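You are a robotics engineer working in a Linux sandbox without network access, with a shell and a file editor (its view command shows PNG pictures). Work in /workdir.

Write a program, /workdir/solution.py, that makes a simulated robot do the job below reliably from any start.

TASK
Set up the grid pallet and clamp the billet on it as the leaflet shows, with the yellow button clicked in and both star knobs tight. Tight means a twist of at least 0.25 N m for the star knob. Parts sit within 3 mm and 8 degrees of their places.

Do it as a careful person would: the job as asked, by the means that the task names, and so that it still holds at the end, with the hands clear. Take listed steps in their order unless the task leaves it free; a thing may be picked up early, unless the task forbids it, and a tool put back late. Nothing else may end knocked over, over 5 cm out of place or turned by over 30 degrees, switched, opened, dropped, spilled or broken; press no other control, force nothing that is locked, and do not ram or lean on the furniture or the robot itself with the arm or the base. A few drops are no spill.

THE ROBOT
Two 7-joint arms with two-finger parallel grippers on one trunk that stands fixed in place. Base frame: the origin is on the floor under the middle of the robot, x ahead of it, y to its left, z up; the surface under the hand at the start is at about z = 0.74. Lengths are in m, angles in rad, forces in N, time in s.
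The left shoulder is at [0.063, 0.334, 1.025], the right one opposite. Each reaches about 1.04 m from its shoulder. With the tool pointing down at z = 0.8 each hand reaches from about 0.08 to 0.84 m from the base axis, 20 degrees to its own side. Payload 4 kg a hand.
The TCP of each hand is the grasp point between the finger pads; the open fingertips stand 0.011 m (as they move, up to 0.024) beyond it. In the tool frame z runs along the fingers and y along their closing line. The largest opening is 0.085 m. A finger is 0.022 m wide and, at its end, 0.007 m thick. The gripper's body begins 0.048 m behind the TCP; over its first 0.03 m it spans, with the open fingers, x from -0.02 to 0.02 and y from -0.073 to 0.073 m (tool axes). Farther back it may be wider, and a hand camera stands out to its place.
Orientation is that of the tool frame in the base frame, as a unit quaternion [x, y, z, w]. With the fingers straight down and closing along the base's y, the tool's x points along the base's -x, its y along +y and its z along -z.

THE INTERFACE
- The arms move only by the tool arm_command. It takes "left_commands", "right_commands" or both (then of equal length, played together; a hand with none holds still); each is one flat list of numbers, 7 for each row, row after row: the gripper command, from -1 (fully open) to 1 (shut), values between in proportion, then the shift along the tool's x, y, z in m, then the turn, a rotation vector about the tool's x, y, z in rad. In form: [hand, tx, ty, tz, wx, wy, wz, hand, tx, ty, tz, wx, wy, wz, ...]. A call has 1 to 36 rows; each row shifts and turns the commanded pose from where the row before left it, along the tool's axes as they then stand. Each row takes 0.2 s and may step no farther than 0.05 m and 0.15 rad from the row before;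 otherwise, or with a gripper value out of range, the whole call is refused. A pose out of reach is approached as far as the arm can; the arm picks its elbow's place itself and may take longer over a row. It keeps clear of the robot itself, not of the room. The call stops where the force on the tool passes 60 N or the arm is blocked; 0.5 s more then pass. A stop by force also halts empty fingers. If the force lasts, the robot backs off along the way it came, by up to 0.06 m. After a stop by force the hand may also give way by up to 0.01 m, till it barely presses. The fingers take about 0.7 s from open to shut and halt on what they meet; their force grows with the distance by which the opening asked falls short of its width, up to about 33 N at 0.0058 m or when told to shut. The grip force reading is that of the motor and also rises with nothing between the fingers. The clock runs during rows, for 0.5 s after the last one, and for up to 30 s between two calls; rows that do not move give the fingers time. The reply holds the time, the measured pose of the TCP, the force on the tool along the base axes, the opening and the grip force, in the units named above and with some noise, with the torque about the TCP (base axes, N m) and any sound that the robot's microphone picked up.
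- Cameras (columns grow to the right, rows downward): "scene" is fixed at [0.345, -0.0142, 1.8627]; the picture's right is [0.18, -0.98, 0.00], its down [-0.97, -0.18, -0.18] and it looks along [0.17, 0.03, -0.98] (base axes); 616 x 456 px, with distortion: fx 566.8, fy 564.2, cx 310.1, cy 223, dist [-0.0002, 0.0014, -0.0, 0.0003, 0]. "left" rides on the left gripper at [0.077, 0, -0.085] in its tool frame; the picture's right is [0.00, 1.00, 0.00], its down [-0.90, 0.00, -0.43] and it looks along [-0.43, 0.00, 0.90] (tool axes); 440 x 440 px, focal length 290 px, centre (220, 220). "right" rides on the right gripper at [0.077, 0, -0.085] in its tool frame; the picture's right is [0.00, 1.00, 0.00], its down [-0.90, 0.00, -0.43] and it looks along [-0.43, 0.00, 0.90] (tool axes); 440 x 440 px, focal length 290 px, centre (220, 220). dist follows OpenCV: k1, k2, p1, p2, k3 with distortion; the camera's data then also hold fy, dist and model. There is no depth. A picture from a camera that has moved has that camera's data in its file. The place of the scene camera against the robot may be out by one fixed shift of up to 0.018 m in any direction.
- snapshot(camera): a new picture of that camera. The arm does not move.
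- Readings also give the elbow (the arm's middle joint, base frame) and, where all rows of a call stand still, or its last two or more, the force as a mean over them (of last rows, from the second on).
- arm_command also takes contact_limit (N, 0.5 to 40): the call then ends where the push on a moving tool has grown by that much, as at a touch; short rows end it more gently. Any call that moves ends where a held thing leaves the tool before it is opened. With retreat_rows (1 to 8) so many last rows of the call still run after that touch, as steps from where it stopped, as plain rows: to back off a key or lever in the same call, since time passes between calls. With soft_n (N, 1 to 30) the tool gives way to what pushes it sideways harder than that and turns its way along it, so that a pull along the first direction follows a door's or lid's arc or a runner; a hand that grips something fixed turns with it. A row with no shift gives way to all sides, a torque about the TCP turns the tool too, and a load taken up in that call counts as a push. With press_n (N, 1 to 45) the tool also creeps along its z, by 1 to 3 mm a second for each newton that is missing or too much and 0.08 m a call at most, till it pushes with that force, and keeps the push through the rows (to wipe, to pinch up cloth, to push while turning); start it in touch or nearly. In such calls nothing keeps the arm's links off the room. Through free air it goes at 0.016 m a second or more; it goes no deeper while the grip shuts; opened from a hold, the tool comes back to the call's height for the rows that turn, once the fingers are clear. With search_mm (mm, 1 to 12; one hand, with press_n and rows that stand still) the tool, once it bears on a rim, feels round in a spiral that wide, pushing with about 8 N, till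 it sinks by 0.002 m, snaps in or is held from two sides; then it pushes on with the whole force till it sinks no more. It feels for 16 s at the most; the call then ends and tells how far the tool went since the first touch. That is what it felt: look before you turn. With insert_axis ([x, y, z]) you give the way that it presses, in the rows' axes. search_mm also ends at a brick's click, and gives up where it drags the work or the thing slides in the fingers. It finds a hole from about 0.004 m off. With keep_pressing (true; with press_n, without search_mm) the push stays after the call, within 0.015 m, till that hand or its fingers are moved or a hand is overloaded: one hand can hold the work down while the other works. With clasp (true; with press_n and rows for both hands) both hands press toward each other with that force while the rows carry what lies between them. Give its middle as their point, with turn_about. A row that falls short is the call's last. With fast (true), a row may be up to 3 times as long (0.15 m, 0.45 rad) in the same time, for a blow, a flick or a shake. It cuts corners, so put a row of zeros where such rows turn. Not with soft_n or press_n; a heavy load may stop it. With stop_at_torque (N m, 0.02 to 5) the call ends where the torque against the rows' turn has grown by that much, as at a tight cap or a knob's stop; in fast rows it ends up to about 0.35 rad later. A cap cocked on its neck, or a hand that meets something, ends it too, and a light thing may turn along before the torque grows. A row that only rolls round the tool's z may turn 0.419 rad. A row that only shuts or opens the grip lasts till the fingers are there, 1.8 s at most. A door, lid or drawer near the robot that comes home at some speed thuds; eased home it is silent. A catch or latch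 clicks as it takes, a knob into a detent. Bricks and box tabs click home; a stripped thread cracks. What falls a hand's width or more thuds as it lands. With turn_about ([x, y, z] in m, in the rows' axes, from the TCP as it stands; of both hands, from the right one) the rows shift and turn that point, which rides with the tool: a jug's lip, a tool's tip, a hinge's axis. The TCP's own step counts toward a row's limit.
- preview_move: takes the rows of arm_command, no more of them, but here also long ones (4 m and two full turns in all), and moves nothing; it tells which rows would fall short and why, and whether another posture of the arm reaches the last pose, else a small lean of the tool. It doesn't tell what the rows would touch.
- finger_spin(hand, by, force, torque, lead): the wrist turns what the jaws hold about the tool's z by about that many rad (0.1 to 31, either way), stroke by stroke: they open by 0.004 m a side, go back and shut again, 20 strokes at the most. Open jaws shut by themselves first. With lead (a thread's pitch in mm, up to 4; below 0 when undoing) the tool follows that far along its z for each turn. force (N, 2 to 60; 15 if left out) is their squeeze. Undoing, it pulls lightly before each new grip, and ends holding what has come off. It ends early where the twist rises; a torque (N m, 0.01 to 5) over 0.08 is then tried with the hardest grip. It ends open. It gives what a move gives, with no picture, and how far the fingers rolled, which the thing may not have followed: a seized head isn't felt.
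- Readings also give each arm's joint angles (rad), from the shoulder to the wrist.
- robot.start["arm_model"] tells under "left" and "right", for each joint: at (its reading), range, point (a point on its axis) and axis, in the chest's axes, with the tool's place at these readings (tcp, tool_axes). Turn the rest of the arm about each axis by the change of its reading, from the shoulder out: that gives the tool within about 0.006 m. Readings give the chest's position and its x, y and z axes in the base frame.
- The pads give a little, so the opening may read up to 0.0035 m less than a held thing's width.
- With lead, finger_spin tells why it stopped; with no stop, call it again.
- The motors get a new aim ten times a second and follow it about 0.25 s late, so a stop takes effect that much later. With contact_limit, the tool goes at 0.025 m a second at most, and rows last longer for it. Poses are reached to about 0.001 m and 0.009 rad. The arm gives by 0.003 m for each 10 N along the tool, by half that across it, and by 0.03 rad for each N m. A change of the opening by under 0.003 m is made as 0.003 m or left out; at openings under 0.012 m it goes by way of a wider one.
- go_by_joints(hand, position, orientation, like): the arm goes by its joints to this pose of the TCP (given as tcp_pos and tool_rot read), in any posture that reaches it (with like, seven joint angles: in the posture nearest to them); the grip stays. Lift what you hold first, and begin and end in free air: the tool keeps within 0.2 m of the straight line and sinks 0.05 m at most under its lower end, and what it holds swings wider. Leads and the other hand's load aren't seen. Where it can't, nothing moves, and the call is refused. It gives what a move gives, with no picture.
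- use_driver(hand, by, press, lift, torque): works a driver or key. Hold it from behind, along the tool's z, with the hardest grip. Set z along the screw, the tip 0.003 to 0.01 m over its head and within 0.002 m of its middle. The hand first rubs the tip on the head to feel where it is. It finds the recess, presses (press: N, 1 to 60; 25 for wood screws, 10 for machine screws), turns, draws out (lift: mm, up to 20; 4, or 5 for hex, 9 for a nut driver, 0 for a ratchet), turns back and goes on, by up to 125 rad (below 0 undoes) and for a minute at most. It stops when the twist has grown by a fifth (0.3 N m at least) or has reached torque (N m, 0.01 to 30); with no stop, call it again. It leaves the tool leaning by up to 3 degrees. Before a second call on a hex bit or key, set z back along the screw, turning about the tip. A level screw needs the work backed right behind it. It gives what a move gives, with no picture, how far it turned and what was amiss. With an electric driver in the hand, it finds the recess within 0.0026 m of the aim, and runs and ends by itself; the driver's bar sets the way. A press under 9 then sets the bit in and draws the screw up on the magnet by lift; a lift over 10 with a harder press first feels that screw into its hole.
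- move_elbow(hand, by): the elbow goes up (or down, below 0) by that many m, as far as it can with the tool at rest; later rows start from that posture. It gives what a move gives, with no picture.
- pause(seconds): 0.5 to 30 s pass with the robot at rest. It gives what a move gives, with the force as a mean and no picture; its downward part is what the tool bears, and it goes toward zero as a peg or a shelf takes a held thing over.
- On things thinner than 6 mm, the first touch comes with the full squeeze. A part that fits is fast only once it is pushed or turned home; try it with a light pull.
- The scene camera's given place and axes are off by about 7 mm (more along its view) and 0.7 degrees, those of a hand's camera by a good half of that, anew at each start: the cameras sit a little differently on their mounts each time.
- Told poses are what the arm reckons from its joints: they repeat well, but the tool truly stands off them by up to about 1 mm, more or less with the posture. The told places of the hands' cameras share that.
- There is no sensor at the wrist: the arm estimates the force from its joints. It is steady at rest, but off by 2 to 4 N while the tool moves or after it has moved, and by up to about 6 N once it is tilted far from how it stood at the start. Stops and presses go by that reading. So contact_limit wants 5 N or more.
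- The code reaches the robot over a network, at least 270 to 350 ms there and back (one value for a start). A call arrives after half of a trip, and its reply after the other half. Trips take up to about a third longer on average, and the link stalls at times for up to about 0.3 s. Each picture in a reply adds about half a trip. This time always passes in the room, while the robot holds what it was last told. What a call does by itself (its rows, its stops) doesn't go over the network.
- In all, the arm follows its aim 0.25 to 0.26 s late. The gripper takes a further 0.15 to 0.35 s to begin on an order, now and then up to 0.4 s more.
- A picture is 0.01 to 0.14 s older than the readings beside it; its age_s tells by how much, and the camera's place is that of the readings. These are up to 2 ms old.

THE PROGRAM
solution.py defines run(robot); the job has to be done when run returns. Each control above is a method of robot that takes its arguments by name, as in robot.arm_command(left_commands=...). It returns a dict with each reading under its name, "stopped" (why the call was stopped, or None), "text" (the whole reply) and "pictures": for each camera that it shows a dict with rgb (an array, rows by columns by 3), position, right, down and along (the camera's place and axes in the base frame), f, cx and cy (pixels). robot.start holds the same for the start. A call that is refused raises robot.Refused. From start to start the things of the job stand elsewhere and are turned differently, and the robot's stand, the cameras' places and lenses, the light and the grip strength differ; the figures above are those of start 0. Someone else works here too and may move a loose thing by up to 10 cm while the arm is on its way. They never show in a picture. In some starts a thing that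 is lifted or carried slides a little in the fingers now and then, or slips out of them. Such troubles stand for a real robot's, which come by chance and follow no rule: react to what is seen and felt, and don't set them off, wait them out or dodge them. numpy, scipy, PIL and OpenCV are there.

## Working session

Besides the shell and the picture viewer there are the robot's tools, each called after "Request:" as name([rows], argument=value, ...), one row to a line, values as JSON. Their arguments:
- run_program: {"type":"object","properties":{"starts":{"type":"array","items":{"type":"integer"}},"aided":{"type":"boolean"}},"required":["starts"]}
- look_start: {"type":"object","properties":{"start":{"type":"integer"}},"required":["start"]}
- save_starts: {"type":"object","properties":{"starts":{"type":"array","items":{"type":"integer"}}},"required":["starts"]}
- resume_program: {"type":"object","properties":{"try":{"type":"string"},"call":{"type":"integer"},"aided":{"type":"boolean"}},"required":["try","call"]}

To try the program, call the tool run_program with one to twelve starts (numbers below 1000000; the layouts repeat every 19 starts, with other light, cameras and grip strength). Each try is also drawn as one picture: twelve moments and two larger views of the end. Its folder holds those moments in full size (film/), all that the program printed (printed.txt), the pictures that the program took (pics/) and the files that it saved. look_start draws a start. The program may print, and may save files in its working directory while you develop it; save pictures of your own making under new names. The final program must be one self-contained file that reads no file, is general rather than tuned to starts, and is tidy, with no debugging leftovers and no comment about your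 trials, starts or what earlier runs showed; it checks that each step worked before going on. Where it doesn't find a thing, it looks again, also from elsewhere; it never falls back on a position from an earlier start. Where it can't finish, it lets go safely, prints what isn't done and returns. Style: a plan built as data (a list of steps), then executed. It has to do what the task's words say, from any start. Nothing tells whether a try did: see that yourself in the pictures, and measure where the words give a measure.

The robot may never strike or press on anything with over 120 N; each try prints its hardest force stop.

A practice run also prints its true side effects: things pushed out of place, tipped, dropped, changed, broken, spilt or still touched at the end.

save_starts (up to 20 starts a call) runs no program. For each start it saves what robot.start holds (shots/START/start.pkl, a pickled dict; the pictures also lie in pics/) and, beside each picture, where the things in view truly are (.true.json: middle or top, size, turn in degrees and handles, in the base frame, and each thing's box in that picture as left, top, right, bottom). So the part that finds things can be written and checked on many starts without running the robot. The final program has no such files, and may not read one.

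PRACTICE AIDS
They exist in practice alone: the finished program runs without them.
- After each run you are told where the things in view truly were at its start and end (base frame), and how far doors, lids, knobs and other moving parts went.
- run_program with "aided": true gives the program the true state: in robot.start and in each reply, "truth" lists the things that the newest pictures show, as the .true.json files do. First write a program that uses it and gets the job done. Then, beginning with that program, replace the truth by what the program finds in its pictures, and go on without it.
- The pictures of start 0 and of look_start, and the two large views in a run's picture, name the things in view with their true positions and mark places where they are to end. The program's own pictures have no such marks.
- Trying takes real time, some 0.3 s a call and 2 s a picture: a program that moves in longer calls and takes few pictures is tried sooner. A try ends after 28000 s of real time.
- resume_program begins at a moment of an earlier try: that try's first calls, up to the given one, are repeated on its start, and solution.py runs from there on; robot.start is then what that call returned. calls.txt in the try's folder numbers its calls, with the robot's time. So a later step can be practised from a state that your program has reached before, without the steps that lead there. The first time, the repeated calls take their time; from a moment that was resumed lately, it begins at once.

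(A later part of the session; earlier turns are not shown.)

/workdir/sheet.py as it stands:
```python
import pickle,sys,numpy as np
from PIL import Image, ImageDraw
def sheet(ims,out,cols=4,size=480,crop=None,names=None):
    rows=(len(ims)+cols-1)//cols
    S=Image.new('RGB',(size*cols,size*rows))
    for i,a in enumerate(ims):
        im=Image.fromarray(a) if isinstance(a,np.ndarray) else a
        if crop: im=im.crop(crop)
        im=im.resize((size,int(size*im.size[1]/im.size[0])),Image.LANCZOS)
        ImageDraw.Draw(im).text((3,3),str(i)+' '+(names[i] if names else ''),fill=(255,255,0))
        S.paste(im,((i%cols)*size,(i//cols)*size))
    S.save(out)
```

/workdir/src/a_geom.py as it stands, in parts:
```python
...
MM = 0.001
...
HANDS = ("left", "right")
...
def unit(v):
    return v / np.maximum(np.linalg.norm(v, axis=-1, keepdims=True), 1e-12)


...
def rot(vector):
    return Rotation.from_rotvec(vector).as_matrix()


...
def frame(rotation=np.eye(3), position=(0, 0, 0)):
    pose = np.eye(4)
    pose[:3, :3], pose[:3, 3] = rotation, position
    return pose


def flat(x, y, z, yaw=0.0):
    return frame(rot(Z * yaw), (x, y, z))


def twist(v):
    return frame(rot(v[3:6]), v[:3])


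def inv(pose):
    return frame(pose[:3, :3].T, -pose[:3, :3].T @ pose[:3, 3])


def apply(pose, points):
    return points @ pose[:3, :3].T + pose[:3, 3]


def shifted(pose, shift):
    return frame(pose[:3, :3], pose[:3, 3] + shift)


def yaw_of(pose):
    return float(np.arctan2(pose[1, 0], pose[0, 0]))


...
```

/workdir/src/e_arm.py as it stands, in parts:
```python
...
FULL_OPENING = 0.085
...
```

View /workdir/v/a.png

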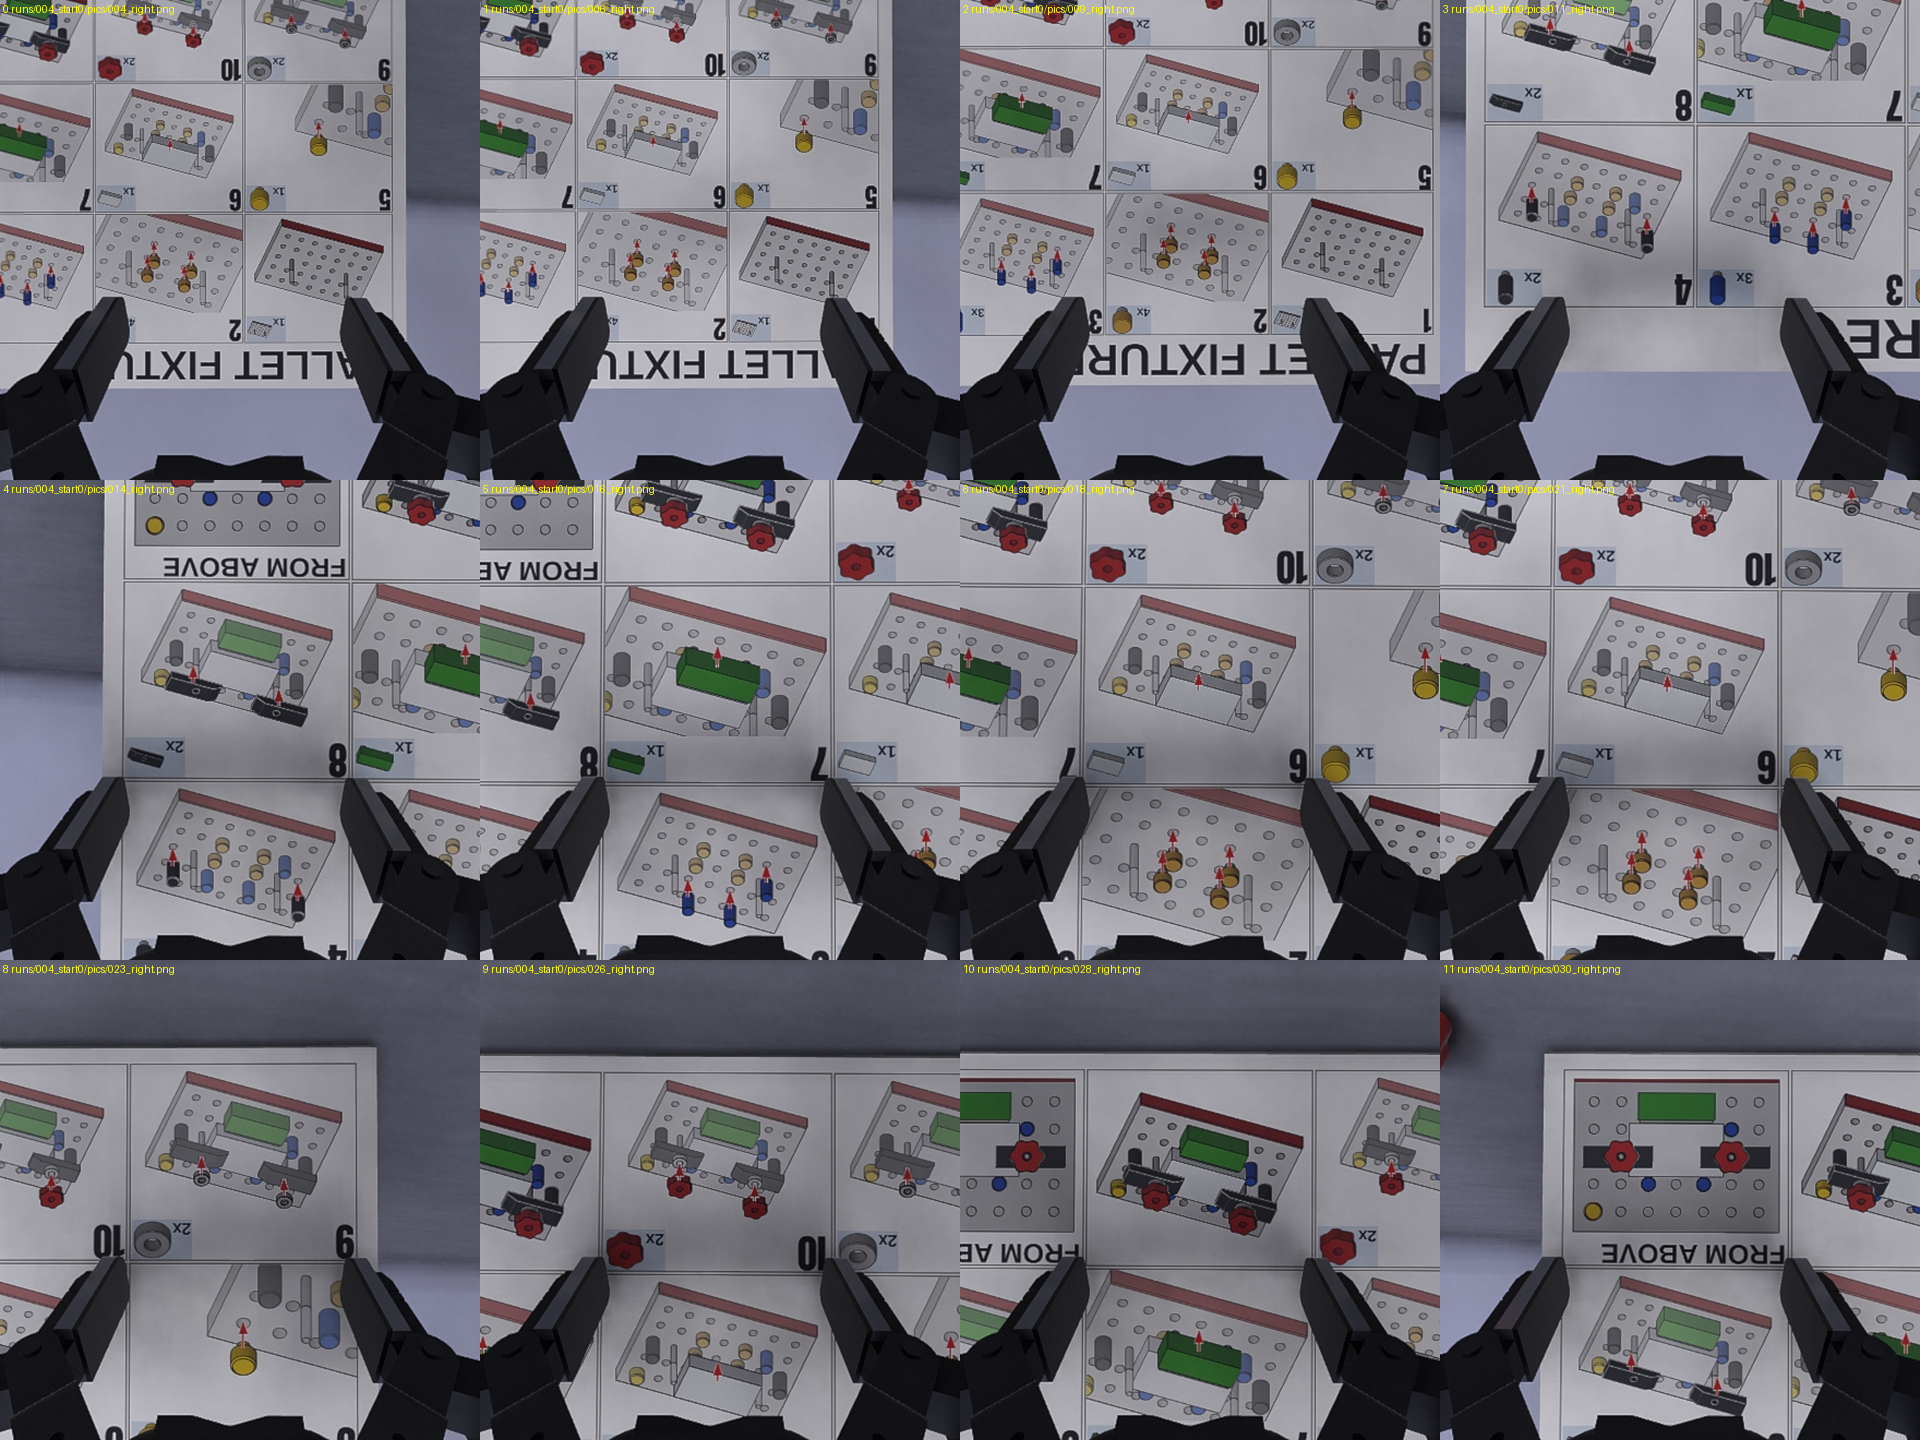

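```bash
cd /workdir; cat > data.py <<'E'
import pickle,json,glob,numpy as np
np.set_printoptions(precision=3,suppress=True,linewidth=200)
def log(s):
    return pickle.load(open(glob.glob('/workdir/runs/00[789]_start%d/log.pkl'%s)[0],'rb'))
def truth(s):
    out=[]
    for c in ('scene','left','right'):
        for t in json.load(open('/workdir/shots/%d/pics/000_%s.true.json'%(s,c)))['things']:
            if not any(o['name']==t['name'] and o['centre']==t['centre'] for o in out): out.append(t)
    return out
E
cat > m0.py <<'E'
from data import *
import cv2
from sheet import sheet
xs=np.arange(0.95,0.15,-0.002); ys=np.arange(0.62,-0.72,-0.002)
G=np.stack(np.meshgrid(xs,ys,indexing='ij'),-1); G=np.concatenate([G,np.full(G.shape[:2]+(1,),0.755)],-1)
ims=[]
for s in [1,3,4,5,8,11,13,15,17]:
    S=[]
    for l in log(s):
        if l['name']!='survey': continue
        p=l['pic']; R=np.array([p['right'],p['down'],p['along']]).T
        x=(G-p['position'])@R; uv=(x[...,:2]/x[...,2:]*p['f']+219.5).astype(np.float32)
        im=p['rgb'].astype(np.float32); im/=np.median(im[:270].reshape(-1,3),0)
        im[275:,:130]=np.nan; im[275:,310:]=np.nan; im[425:]=np.nan
        S.append(cv2.remap(im,uv[...,0],uv[...,1],cv2.INTER_LINEAR,borderValue=(np.nan,)*3))
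    M=np.nan_to_num(np.nanmedian(S,0)); ims.append((M*110).clip(0,255).astype(np.uint8))
from PIL import Image
Image.fromarray(np.vstack([np.hstack(ims[i:i+3]) for i in (0,3,6)])).save('v/a.png')
E
python3 m0.py 2>/dev/null
```

```text
(no output)
```

View /workdir/v/a.png

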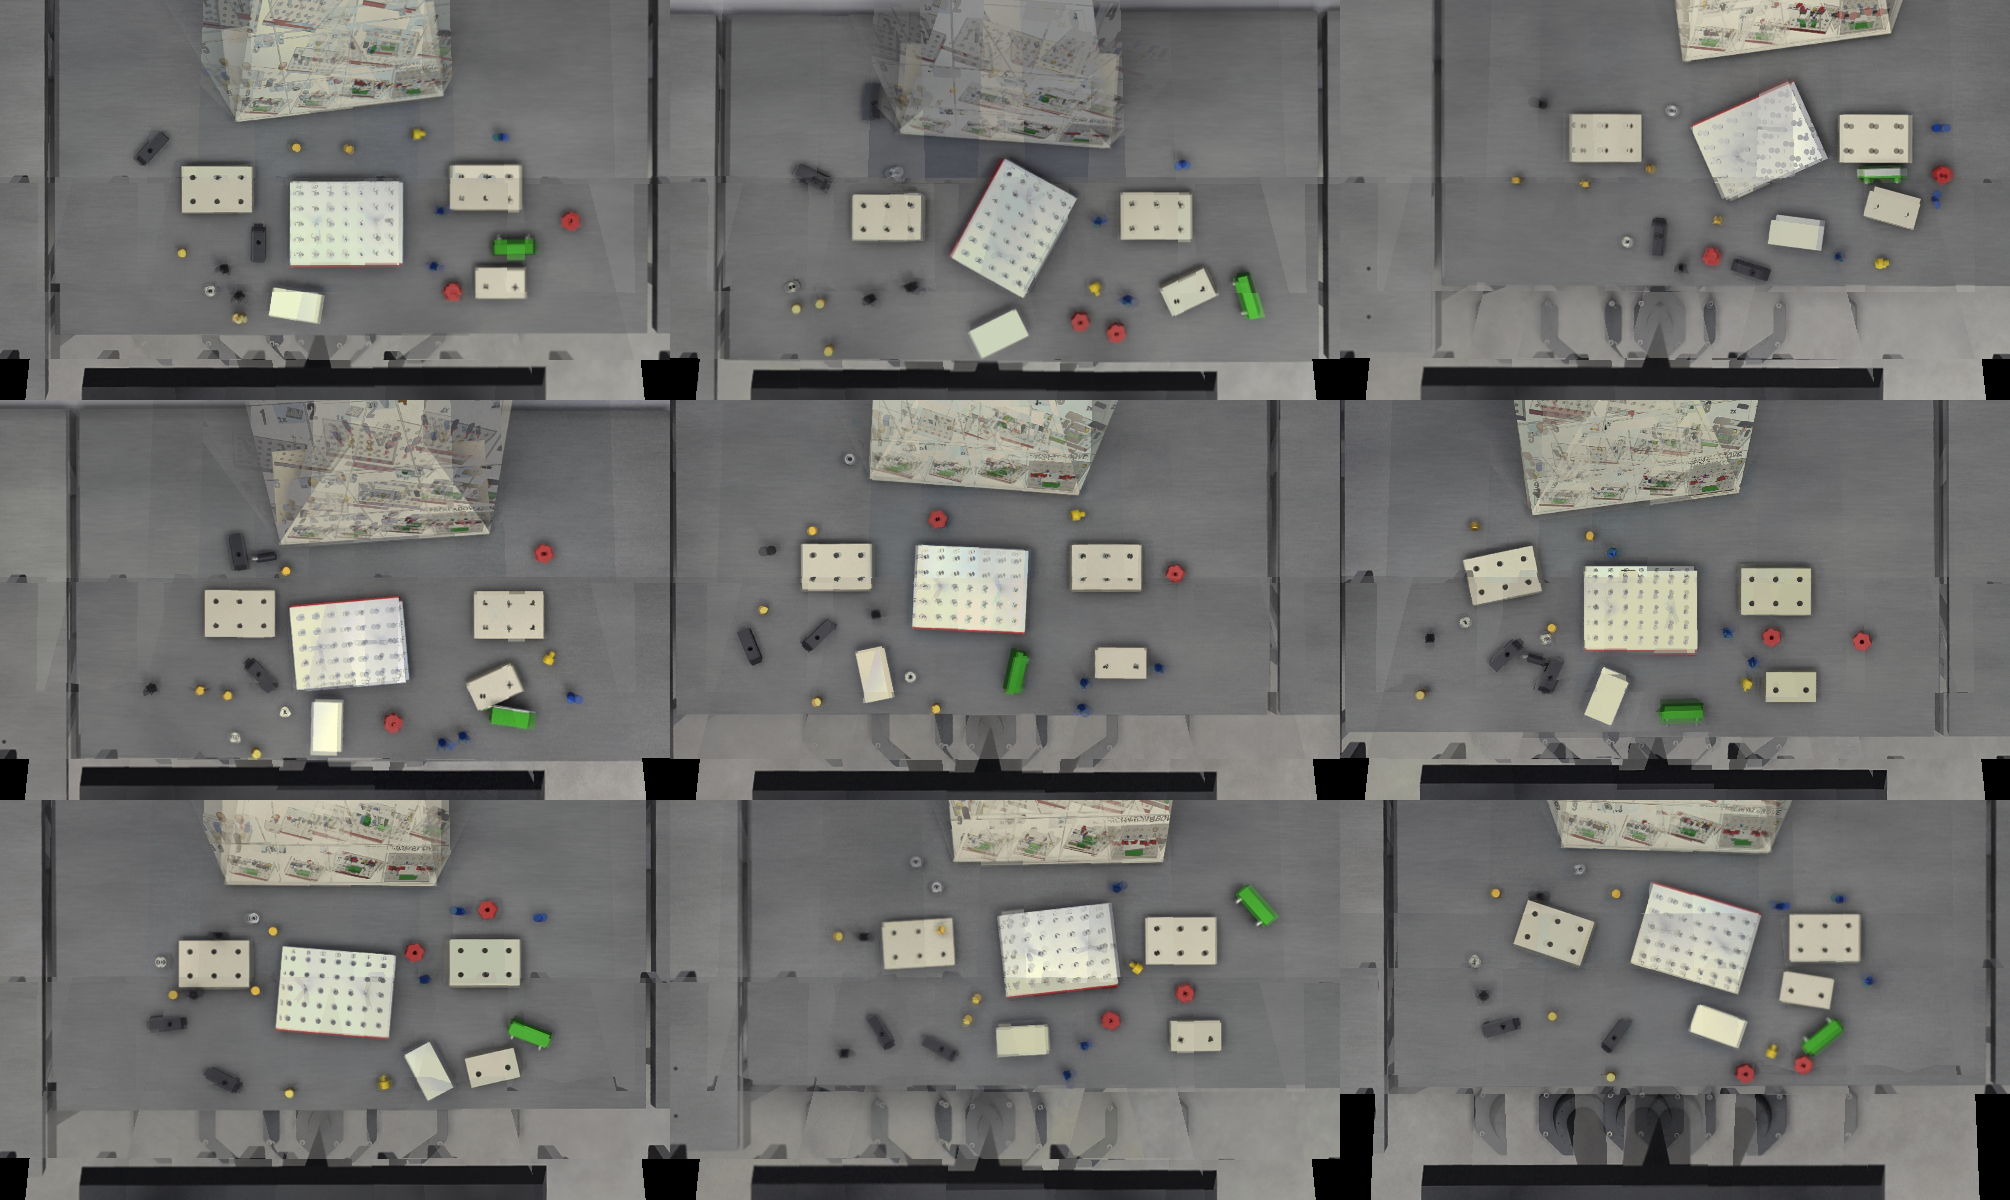

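Request:
save_starts(starts=[19,22])

```text
shots/19: start.pkl, pics/000_scene.true.json, pics/000_right.true.json, pics/000_left.true.json
shots/22: start.pkl, pics/000_scene.true.json, pics/000_right.true.json, pics/000_left.true.json
```

```bash
cd /workdir; python3 -c "
from data import *
for a,b in ((0,19),(3,22)):
    A,B=truth(a),truth(b)
    print(a,b,len(A),len(B),sum(any(t['centre']==u['centre'] for u in B) for t in A))
    print([(t['name'],t['centre'],t['yaw'],t['tilt']) for t in A if not any(t['centre']==u['centre'] for u in B)][:4])
    print([(t['name'],t['centre'],t['yaw'],t['tilt']) for t in B if not any(t['centre']==u['centre'] for u in A)][:4])
S={}
for s in range(19):
    for t in truth(s): S.setdefault((t['name'],tuple(t['size'])),[]).append(s)
for k,v in S.items(): print(k,len(v))
for s in range(19): print(s,[(t['centre'],t['yaw'],t['tilt'],t['foot_top_z']) for t in truth(s) if t['name']=='side jaw'])
"
```

```text
0 19 16 16 16
[]
[]
3 22 16 16 16
[]
[]
('grid pallet', (0.224, 0.167, 0.096)) 19
('rest pad', (0.018, 0.018, 0.023)) 76
('stop pin', (0.016, 0.016, 0.041)) 57
('heel post', (0.018, 0.018, 0.047)) 38
('aluminium billet', (0.103, 0.058, 0.024)) 19
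('side jaw', (0.084, 0.033, 0.039)) 19
('strap clamp', (0.076, 0.024, 0.014)) 38
('thick washer', (0.022, 0.022, 0.009)) 38
0 [([0.363, -0.151, 0.755], 7.0, 78, [0.735, 0.775])]
1 [([0.454, -0.407, 0.755], 92.0, 78, [0.735, 0.775])]
2 [([0.738, -0.397, 0.755], -22.0, 78, [0.735, 0.775])]
3 [([0.362, -0.527, 0.755], -164.0, 78, [0.735, 0.775])]
4 [([0.595, -0.466, 0.756], 92.0, 90, [0.74, 0.773])]
5 [([0.323, -0.403, 0.759], -98.0, 8, [0.737, 0.781])]
6 [([0.378, -0.469, 0.755], -63.0, 78, [0.735, 0.775])]
7 [([0.406, -0.033, 0.755], -87.0, 78, [0.735, 0.775])]
8 [([0.411, -0.073, 0.755], -13.0, 78, [0.735, 0.775])]
9 [([0.605, -0.301, 0.755], 2.0, 78, [0.735, 0.775])]
10 [([0.388, -0.251, 0.755], -177.0, 34, [0.729, 0.78])]
11 [([0.322, -0.062, 0.755], -88.0, 78, [0.735, 0.775])]
12 [([0.424, -0.433, 0.755], -86.0, 78, [0.735, 0.775])]
13 [([0.476, -0.438, 0.755], -111.0, 78, [0.735, 0.775])]
14 [([0.373, -0.238, 0.755], 54.0, 78, [0.735, 0.775])]
15 [([0.736, -0.545, 0.755], -139.0, 78, [0.735, 0.775])]
16 [([0.299, -0.548, 0.755], 171.0, 78, [0.735, 0.775])]
17 [([0.477, -0.344, 0.755], 129.0, 78, [0.735, 0.775])]
18 [([0.549, -0.308, 0.755], 117.0, 78, [0.735, 0.775])]
```

```bash
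cd /workdir; cat > src/b_shapes.py <<'E'


# ---------------------------------------------------------------- shapes (in mm)

# A paint is a picture channel and the sign of its step from outside to inside (0: either).
GREY, BLUE, GREEN, RED, YELLOW = range(5)
METAL, BLACK, BRIGHT = (GREY, 0), (GREY, -1), (GREY, 1)


def hull_planes(points):
    planes = ConvexHull(points).equations
    return planes[np.unique(planes[:, :3].round(3), axis=0, return_index=True)[1]]


def edge_samples(starts, ends, faces_a, faces_b, paint, spacing):
    """Rows of: point, tangent, the normals of the two faces, length, channel, sign."""
    starts, ends, faces_a, faces_b = (np.reshape(a, (-1, 3)) for a in (starts, ends, faces_a, faces_b))
    lengths = np.linalg.norm(ends - starts, axis=1)
    counts = np.ceil(lengths / (spacing * MM)).astype(int)
    edge = np.repeat(np.arange(len(counts)), counts)
    along = np.concatenate([(np.arange(n) + 0.5) / n for n in counts])[:, None]
    span = (ends - starts)[edge]
    return np.c_[starts[edge] + along * span, unit(span), faces_a[edge], faces_b[edge],
                 (lengths / counts)[edge], np.tile(paint, (len(edge), 1))]


@dataclass
class Solid:
    """A piece of a shape: its edges for the cameras, and a convex core that hides things."""
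    edges: np.ndarray
    corners: np.ndarray
    core: np.ndarray


def loft(rings, paint, spacing=2.5, inset=0.4):
    """The solid through a stack of outlines, which run anticlockwise round the stack's axis."""
    rings = np.asarray(rings, float) * MM
    ahead = np.roll(rings, -1, axis=1)
    sides = unit(np.cross(ahead[1:] - rings[:-1], rings[1:] - ahead[:-1]))
    cap = np.broadcast_to(unit(np.cross(rings[0], ahead[0]).sum(0)), (1, *rings.shape[1:]))
    faces = np.concatenate([-cap, sides, cap])
    edges = np.r_[edge_samples(rings, ahead, faces[:-1], faces[1:], paint, spacing),
                  edge_samples(rings[:-1], rings[1:], np.roll(sides, 1, axis=1), sides, paint, spacing)]
    corners = rings.reshape(-1, 3)
    return Solid(edges, corners, hull_planes(corners) + [0, 0, 0, inset * MM])


def circle(radius, z, x=0.0, y=0.0, count=24):
    angles = np.arange(count) * 2 * np.pi / count
    radius = radius / np.cos(np.pi / count) ** 0.7
    return np.c_[x + radius * np.cos(angles), y + radius * np.sin(angles), np.full(count, z)]


def rod(radius, low, high, paint, chamfers=(0, 0), x=0.0, y=0.0):
    profile = {low + chamfers[0]: radius, high - chamfers[1]: radius,
               low: radius - chamfers[0], high: radius - chamfers[1]}
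    return loft([circle(profile[z], z, x, y) for z in sorted(profile)], paint)


def block(xs, ys, zs, paint=BLACK, spacing=2.5):
    outline = [(xs[0], ys[0]), (xs[1], ys[0]), (xs[1], ys[1]), (xs[0], ys[1])]
    return loft([[(x, y, z) for x, y in outline] for z in zs], paint, spacing)


def hole(radius, z, paint, x=0.0, y=0.0, facing=1, count=12):
    """The rim of a hole in a level face, as edge samples."""
    rim = circle(radius * np.cos(np.pi / count) ** -0.3, z, x, y, count) * MM
    ahead = np.roll(rim, -1, axis=0)
    inward = unit(rim.mean(0) - (rim + ahead) / 2)
    return edge_samples(rim, ahead, facing * Z + 0 * rim, 0.01 * inward - facing * Z, paint, 10)


class Shape:
    def __init__(self, solids, holes=()):
        self.solids = solids
        self.edges = np.concatenate([solid.edges for solid in solids] + list(holes))
        self.corners = np.concatenate([solid.corners for solid in solids])
        self.centre = (self.corners.min(0) + self.corners.max(0)) / 2
        self.radius = np.linalg.norm(self.corners - self.centre, axis=1).max()
E
cat > dims.py <<'E'
def pegged(r,h,paint,c0=0,c1=1,pr=5,pl=12,pc=1,pp=METAL): return Shape([rod(r,0,h,paint,(c0,c1)),rod(pr,-pl,0,pp,(pc,0))])
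def pallet(hx=112,y0=-82,y1=82,t=25,hr=5.2,sr=4,sh=71,st=3):
    return Shape([block((-hx,hx),(y0-st,y1),(-t,0),METAL,6),rod(sr,0,sh,METAL,x=-60),rod(sr,0,sh,METAL,x=60)],
       [hole(hr,0,BRIGHT,30*i,30*j) for i in range(-3,4) for j in range(-2,3) if (abs(i),j)!=(2,0)])
E
cat > src/c_view.py <<'E'


# ---------------------------------------------------------------- pictures

CAMERA = frame(np.array([[0, -0.9026, -0.4305], [1, 0, 0], [0, -0.4305, 0.9026]]), (0.077, 0, -0.085))


class View:
    """A picture of a hand's camera as colour channels; what the gripper hides is blank."""

    def __init__(self, picture, mount, opening):
        axes = np.array([picture["right"], picture["down"], picture["along"]]).T
        self.told = frame(Rotation.from_matrix(axes).as_matrix(), picture["position"])
        self.mount = mount
        self.focal, self.centre = picture["f"], np.array([picture["cx"], picture["cy"]]) - 0.5
        rgb = cv2.GaussianBlur(picture["rgb"].astype(np.float32), (0, 0), 0.6) + 1
        self.size = len(rgb)
        blank = np.ones(rgb.shape[:2], np.uint8)
        blank[1:-1, 1:-1] = 0
        for corners in gripper(opening)[:FINGER_PIECES]:
            outline = cv2.convexHull(self.pixels(apply(inv(CAMERA @ twist(mount)), corners)).astype(np.int32))
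            cv2.fillConvexPoly(blank, outline, 1)
            cv2.polylines(blank, [outline], True, 1, 5)
        seen = rgb[blank == 0]
        r, g, b = np.moveaxis(rgb / np.median(seen / seen.mean(1, keepdims=True), axis=0), 2, 0)
        layers = np.stack([(r + g + b) / 3, b - np.maximum(r, g), g - np.maximum(r, b),
                           r - g - abs(g - b), np.minimum(r, g) - b]).clip(0)
        layers[:, blank > 0] = np.nan
        self.level = np.nanmedian(layers[GREY])
        self.layers = layers.reshape(-1, rgb.shape[1])

    @property
    def camera(self):
        return self.told @ twist(self.mount)

    @property
    def tool(self):
        return self.told @ inv(CAMERA)

    def pixels(self, local):
        return local[..., :2] / np.maximum(local[..., 2:], 0.01) * self.focal + self.centre

    def sample(self, channel, pixels):
        pixels = pixels.clip(0, self.size - 1).astype(np.float32)
        rows = pixels[..., 1] + np.float32(self.size) * np.asarray(channel, np.float32)
        return cv2.remap(self.layers, pixels[..., 0], rows, cv2.INTER_LINEAR)

    def shows(self, point):
        return bool(np.isfinite(self.sample(GREY, self.pixels(apply(inv(self.camera), point))[None, None])))


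def hidden(points, eye, shape, pose):
    """Which points the shape hides from the eye."""
    points, eye = apply(inv(pose), points), apply(inv(pose), eye)
    result = np.zeros(len(points), bool)
    for solid in shape.solids:
        near = points @ solid.core[:, :3].T + solid.core[:, 3]
        far = solid.core[:, :3] @ eye + solid.core[:, 3]
        crossing = near / (near - far + 1e-12)
        enter = np.where(near > far, crossing, 0).max(1)
        leave = np.where(near > far, 1, crossing).min(1)
        result |= np.maximum(enter, 0) < leave
    return result


class Contour:
    """The edges of a shape that a view should show, in the camera's axes and as pixels."""

    def __init__(self, view, shape, pose, others=()):
        camera = view.camera
        eye = apply(inv(pose), camera[:3, 3])
        edges = shape.edges
        rays = eye - edges[:, :3]
        front_a, front_b = (edges[:, 6:9] * rays).sum(1) > 0, (edges[:, 9:12] * rays).sum(1) > 0
        crease = front_a & front_b & ((edges[:, 6:9] * edges[:, 9:12]).sum(1) < 0.3)
        index = np.flatnonzero((front_a != front_b) | crease)
        points = apply(pose, edges[index, :3])
        clear = ~hidden(points, camera[:3, 3], shape, pose)
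        sight = unit(apply(pose, shape.centre) - camera[:3, 3])
        for other in others:
            offset = other.centre - camera[:3, 3]
            if np.linalg.norm(offset - sight * (offset @ sight)) < other.shape.radius + 1.3 * shape.radius:
                clear &= ~hidden(points, camera[:3, 3], other.shape, other.pose)
        self.index = index[clear]
        edges, self.crease = edges[self.index], crease[self.index]
        relative = inv(camera) @ pose
        self.points = apply(relative, edges[:, :3])
        across = np.cross(unit(self.points), edges[:, 3:6] @ relative[:3, :3].T)
        outward = (edges[:, 6:9] + edges[:, 9:12]) @ relative[:3, :3].T
        self.across = unit(across) * np.sign((across * outward).sum(1, keepdims=True))
        self.pixels, self.normals = view.pixels(self.points), unit(self.across[:, :2])
        scale = view.focal / np.maximum(self.points[:, 2], 0.01)
        self.gain = scale / np.linalg.norm(self.across[:, :2], axis=1).clip(0.1)
        self.weights = edges[:, 12] * np.linalg.norm(across, axis=1) * scale * np.where(self.crease, 0.3, 1)
        self.channels = np.where(self.crease, GREY, edges[:, 13])[:, None]
        self.signs = np.where(self.crease, 0, edges[:, 14])[:, None]
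        self.view = view

    def contrast(self, steps, brightness):
        """Steps in brightness or colour, counted in the sense that the paint asks for."""
        return np.where(self.signs == 0, abs(steps), (steps * self.signs).clip(0)) / (brightness + 0.3 * self.view.level)

    def find_edges(self, reach):
        """For each sample the distance to the likeliest edge in pixels, and trust in it."""
        offsets = np.arange(-np.ceil(reach) - 1.5, np.ceil(reach) + 1.6, 0.5)
        line = self.pixels[:, None] + self.normals[:, None] * offsets[:, None]
        values = self.view.sample(self.channels, line)
        middle = len(offsets) // 2
        brightness = self.view.sample(GREY, line[:, middle - 4:middle + 5]).mean(1, keepdims=True)
        strength = np.nan_to_num(self.contrast(values[:, :-4] - values[:, 4:], brightness))
        before, here, after = strength[:, :-2], strength[:, 1:-1], strength[:, 2:]
        offsets = offsets[3:-3]
        peak = (here >= before) & (here > after) & (before > 0) & (after > 0)
        best = (peak * np.sqrt(here) * np.exp(-0.7 * (offsets / reach) ** 2)).argmax(1)
        before, here, after, peak = (a[np.arange(len(best)), best] for a in (before, here, after, peak))
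        distance = offsets[best] + peak * 0.25 * (after - before) / (2 * here - before - after).clip(1e-6)
        self.weights = self.weights * np.isfinite(brightness[:, 0])
        return distance, peak * here ** 2 / (here ** 2 + 0.07 ** 2)


SLIDE = np.eye(6)[[0, 1, 5]] * [[0.01], [0.01], [0.3]]
FREE = np.diag([0.01, 0.01, 0.005, 0.1, 0.1, 0.3])
MOUNT_SPREAD = np.array([0.004, 0.004, 0.004, 0.01, 0.01, 0.01])


def fit(shape, pose, views, freedom=SLIDE, reaches=(4, 3, 2, 1.5), others=(), mount=None):
    """Moves a shape onto its edges in the views; gives its pose and the share of edges found.

    The rows of freedom are the likely shifts and turns about its centre. A mount is fitted along.
    """
    centre, start = apply(pose, shape.centre), pose
    count = len(freedom)
    state = np.r_[np.zeros(count), [] if mount is None else mount / MOUNT_SPREAD]
    for reach in reaches:
        normal, gradient, found, total = np.eye(len(state)), -state, 0.0, 15.0
        for view in views:
            contour = Contour(view, shape, pose, others)
            if not len(contour.index):
                continue
            distance, trust = contour.find_edges(reach)
            camera = view.camera
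            across = contour.across @ camera[:3, :3].T
            slopes = np.c_[across, np.cross(apply(camera, contour.points) - centre, across)] @ freedom.T
            if mount is not None:
                slopes = np.c_[slopes, -np.c_[contour.across, np.cross(contour.points, contour.across)] * MOUNT_SPREAD]
            slopes *= contour.gain[:, None]
            weights = contour.weights * trust / (1 + (2.5 * distance / reach) ** 2)
            normal += slopes.T @ (slopes * weights[:, None])
            gradient = gradient + slopes.T @ (weights * distance)
            found += (contour.weights * trust) @ np.exp(-0.5 * distance ** 2)
            total += contour.weights.sum()
        state = state + np.linalg.solve(normal, gradient)
        move = state[:count] @ freedom
        pose = frame(rot(move[3:]), centre + move[:3]) @ shifted(start, -centre)
        if mount is not None:
            mount[:] = state[count:] * MOUNT_SPREAD
    return pose, found / total
E
cat > src/b2_gripper.py <<'E'


FINGER_PIECES = 8
BOX_CORNERS = np.array([[x, y, z] for x in (0, 1) for y in (0, 1) for z in (0, 1)])


def fingertip(opening):
    """How far the fingertips stand beyond the TCP."""
    return np.sqrt(0.0575 ** 2 - (opening / 2 - 0.0057) ** 2) - 0.033


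def gripper(opening):
    """The hand as boxes in the tool frame, each by its eight corners, the fingers first."""
    inner, tip = opening / 2 / MM, fingertip(opening) / MM
    crank = 0.8 * (1 - opening / FULL_OPENING) - 0.119
    knuckle = np.array([30.6, -83.5]) + 31.7 * np.array([np.cos(crank), np.sin(crank)])

    def link(a, b, width, thickness):
        along = np.subtract(b, a)
        across = unit(along)[::-1] * [thickness, -thickness]
        return np.c_[(BOX_CORNERS[:, 0] - 0.5) * width,
                     a + BOX_CORNERS[:, 2:] * along + (BOX_CORNERS[:, 1:2] - 0.5) * across]

    finger = [link((inner + 4, tip - 38), (inner + 4, tip), 22, 8),
              link((inner + 19, tip - 54), (inner + 8, tip - 22), 27, 12),
              link((13.2, -77.5), (inner + 10, tip - 40), 39, 12),
              link(knuckle - [0, 6], (inner + 26, tip - 45), 27, 14)]
    rest = [link((0, -85), (0, -63), 60, 85), link((0, -150), (0, -85), 78, 84),
            link((0, -360), (0, -150), 94, 94), link((0, -112), (0, -68), 34, 42) - [42, 0, 0],
            link((0, -122), (0, -76), 70, 36) + [68, 0, 0]]
    return np.array(finger + [piece * [1, -1, 1] for piece in finger] + rest) * MM
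E
cat > dev.py <<'E'
import sys,glob
for f in sorted(glob.glob('/workdir/src/[a-c]*.py')): exec(compile(open(f).read(),f,'exec'))
from data import *
from PIL import Image, ImageDraw
from sheet import sheet
def mkviews(L,mounts):
    V=[]
    for l in L:
        v=View(l['pic'],mounts[l['hand']],l['last'][l['hand']+'_width']); v.rgb=l['pic']['rgb']; v.name=l['name']; v.hand=l['hand']; v.l=l; V.append(v)
    return V
def draw(v,items,size=480,half=None,others=(),centre=None,gamma=1):
    sh,pose=items[0]
    c=v.pixels(apply(inv(v.camera),apply(pose,sh.centre))) if centre is None else np.array(centre)
    half=half or int(sh.radius*1.25*v.focal/np.linalg.norm(v.camera[:3,3]-pose[:3,3]))+4
    o=np.round(c-half).astype(int); k=size/(2*half)
    im=Image.fromarray((255*(v.rgb/255.)**gamma).astype(np.uint8)).crop((*o,*(o+2*half))).resize((size,size),Image.BICUBIC); d=ImageDraw.Draw(im)
    for sh,pose in items:
        C=Contour(v,sh,pose,others)
        for p,n in zip((C.pixels-o+.5)*k-.5,C.normals):
            t=np.array([n[1],-n[0]])*2; d.line([*(p-t),*(p+t)],fill=(255,0,255))
    return im
E
cat > t1.py <<'E'
from dev import *
exec(open('dims.py').read())
L=log(0); M={h:np.zeros(6) for h in HANDS}; V=mkviews(L,M)
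P=pallet(); pose=flat(0.57,0.009,0.765,np.radians(-105))
for h in HANDS:
    vs=[v for v in V if v.hand==h and v.shows(pose[:3,3]) and v.name in('survey','pallet')]
    p,s=fit(P,pose,vs,FREE*[1,1,1,.01,.01,1],(10,8,6,4,3,2,1.5,1.5),mount=M[h]); print(h,len(vs),p[:3,3],yaw_of(p),s,M[h]*1000)
ims=[draw(v,[(P,p)],half=170) for v in V[12:15]]
V=mkviews(L,M)
def gd(v,tool,w,half=220,c=(220,220)):
    o=np.array(c)-half; k=480/2/half
    im=Image.fromarray((255*(v.rgb/255.)**.5).astype(np.uint8)).crop((*o,*(o+2*half))).resize((480,480),Image.BICUBIC); d=ImageDraw.Draw(im)
    for g in gripper(w):
        q=(cv2.convexHull(v.pixels(apply(inv(v.camera)@tool,g)).astype(np.float32))[:,0]-o+.5)*k-.5
        d.polygon([tuple(x) for x in q],outline=(255,0,255))
    return im
for i in (41,42,44,46): ims.append(gd(V[i],V[i].l['other'],V[i].l['last']['right_width'],120,(220,250)))
for i in (43,45,47): ims.append(gd(V[i],V[i].tool,V[i].l['last']['right_width']))
ims.append(gd(V[35],V[35].tool,0.0851))
print(inv(V[35].tool)@V[35].l['pose'])
sheet(ims,'v/a.png',4)
E
python3 t1.py
```

```text
Traceback (most recent call last):
  File "/workdir/t1.py", line 3, in <module>
    L=log(0); M={h:np.zeros(6) for h in HANDS}; V=mkviews(L,M)
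                                                  ~~~~~~~^^^^^
  File "/workdir/dev.py", line 9, in mkviews
    v=View(l['pic'],mounts[l['hand']],l['last'][l['hand']+'_width']); v.rgb=l['pic']['rgb']; v.name=l['name']; v.hand=l['hand']; v.l=l; V.append(v)
  File "/workdir/src/c_view.py", line 20, in __init__
    for corners in gripper(opening)[:FINGER_PIECES]:
                   ~~~~~~~^^^^^^^^^
  File "/workdir/src/b2_gripper.py", line 15, in gripper
    crank = 0.8 * (1 - opening / FULL_OPENING) - 0.119
                                 ^^^^^^^^^^^^
NameError: name 'FULL_OPENING' is not defined
```

View /workdir/v/a.png

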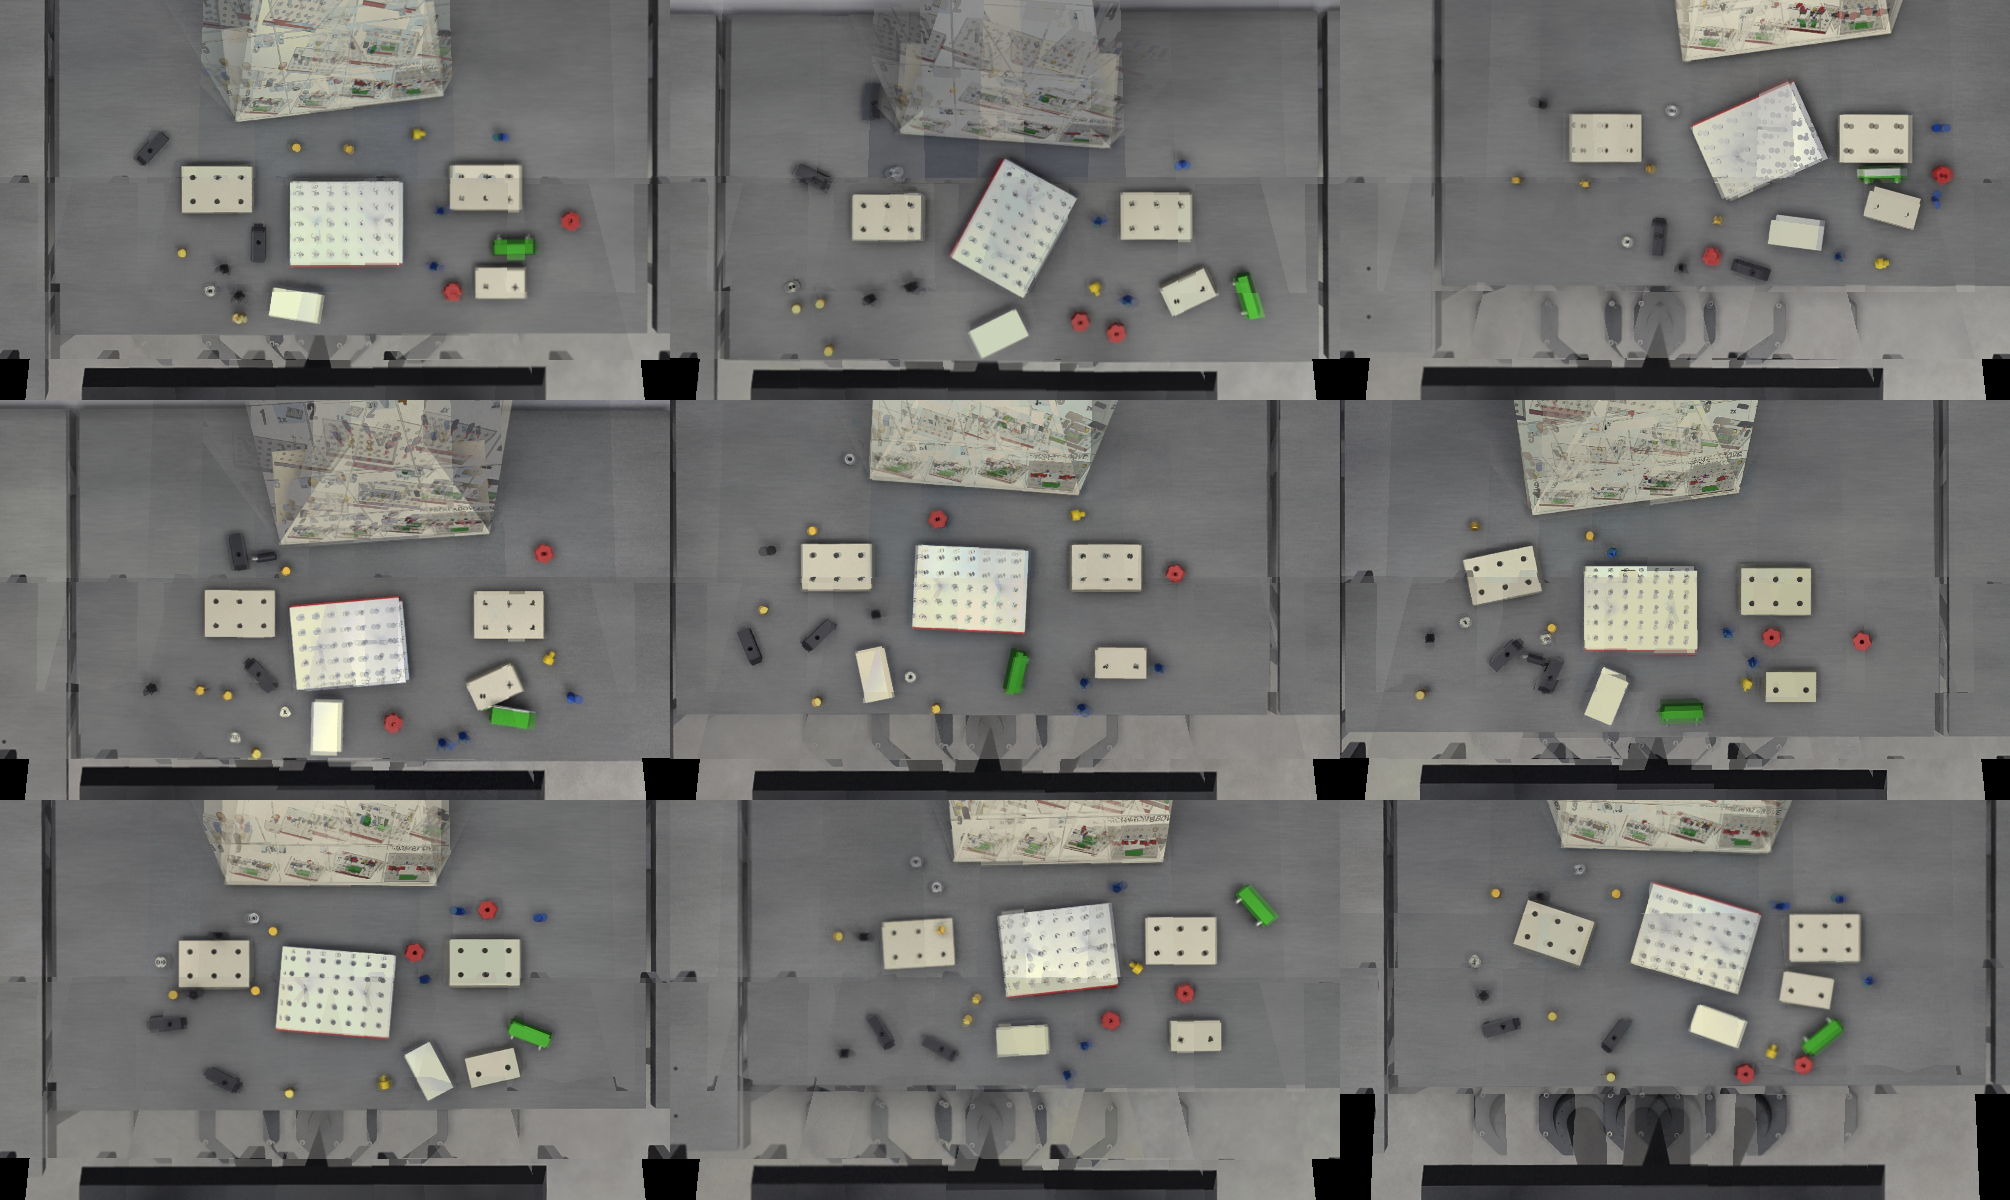

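```bash
cd /workdir; sed -i '/^FULL_OPENING/d' src/e_arm.py; sed -i 's/^FINGER_PIECES = 8/FULL_OPENING = 0.085\nFINGER_PIECES = 8/' src/b2_gripper.py; mv src/b2_gripper.py src/b_shapes2.py; rm v/a.png; python3 t1.py
```

```text
left 7 [0.572 0.009 0.765] -1.82763847471571 0.8408271200821068 [-0.573 -4.333 -5.671 -3.229 -0.521  1.567]
right 6 [0.57  0.009 0.765] -1.8262203019375112 0.8455458769990846 [ 2.243 -1.238 -6.419  5.902 -0.583 -4.39 ]
[[ 1.     0.001  0.    -0.   ]
 [-0.001  1.     0.001  0.   ]
 [-0.    -0.001  1.    -0.001]
 [ 0.     0.     0.     1.   ]]
```

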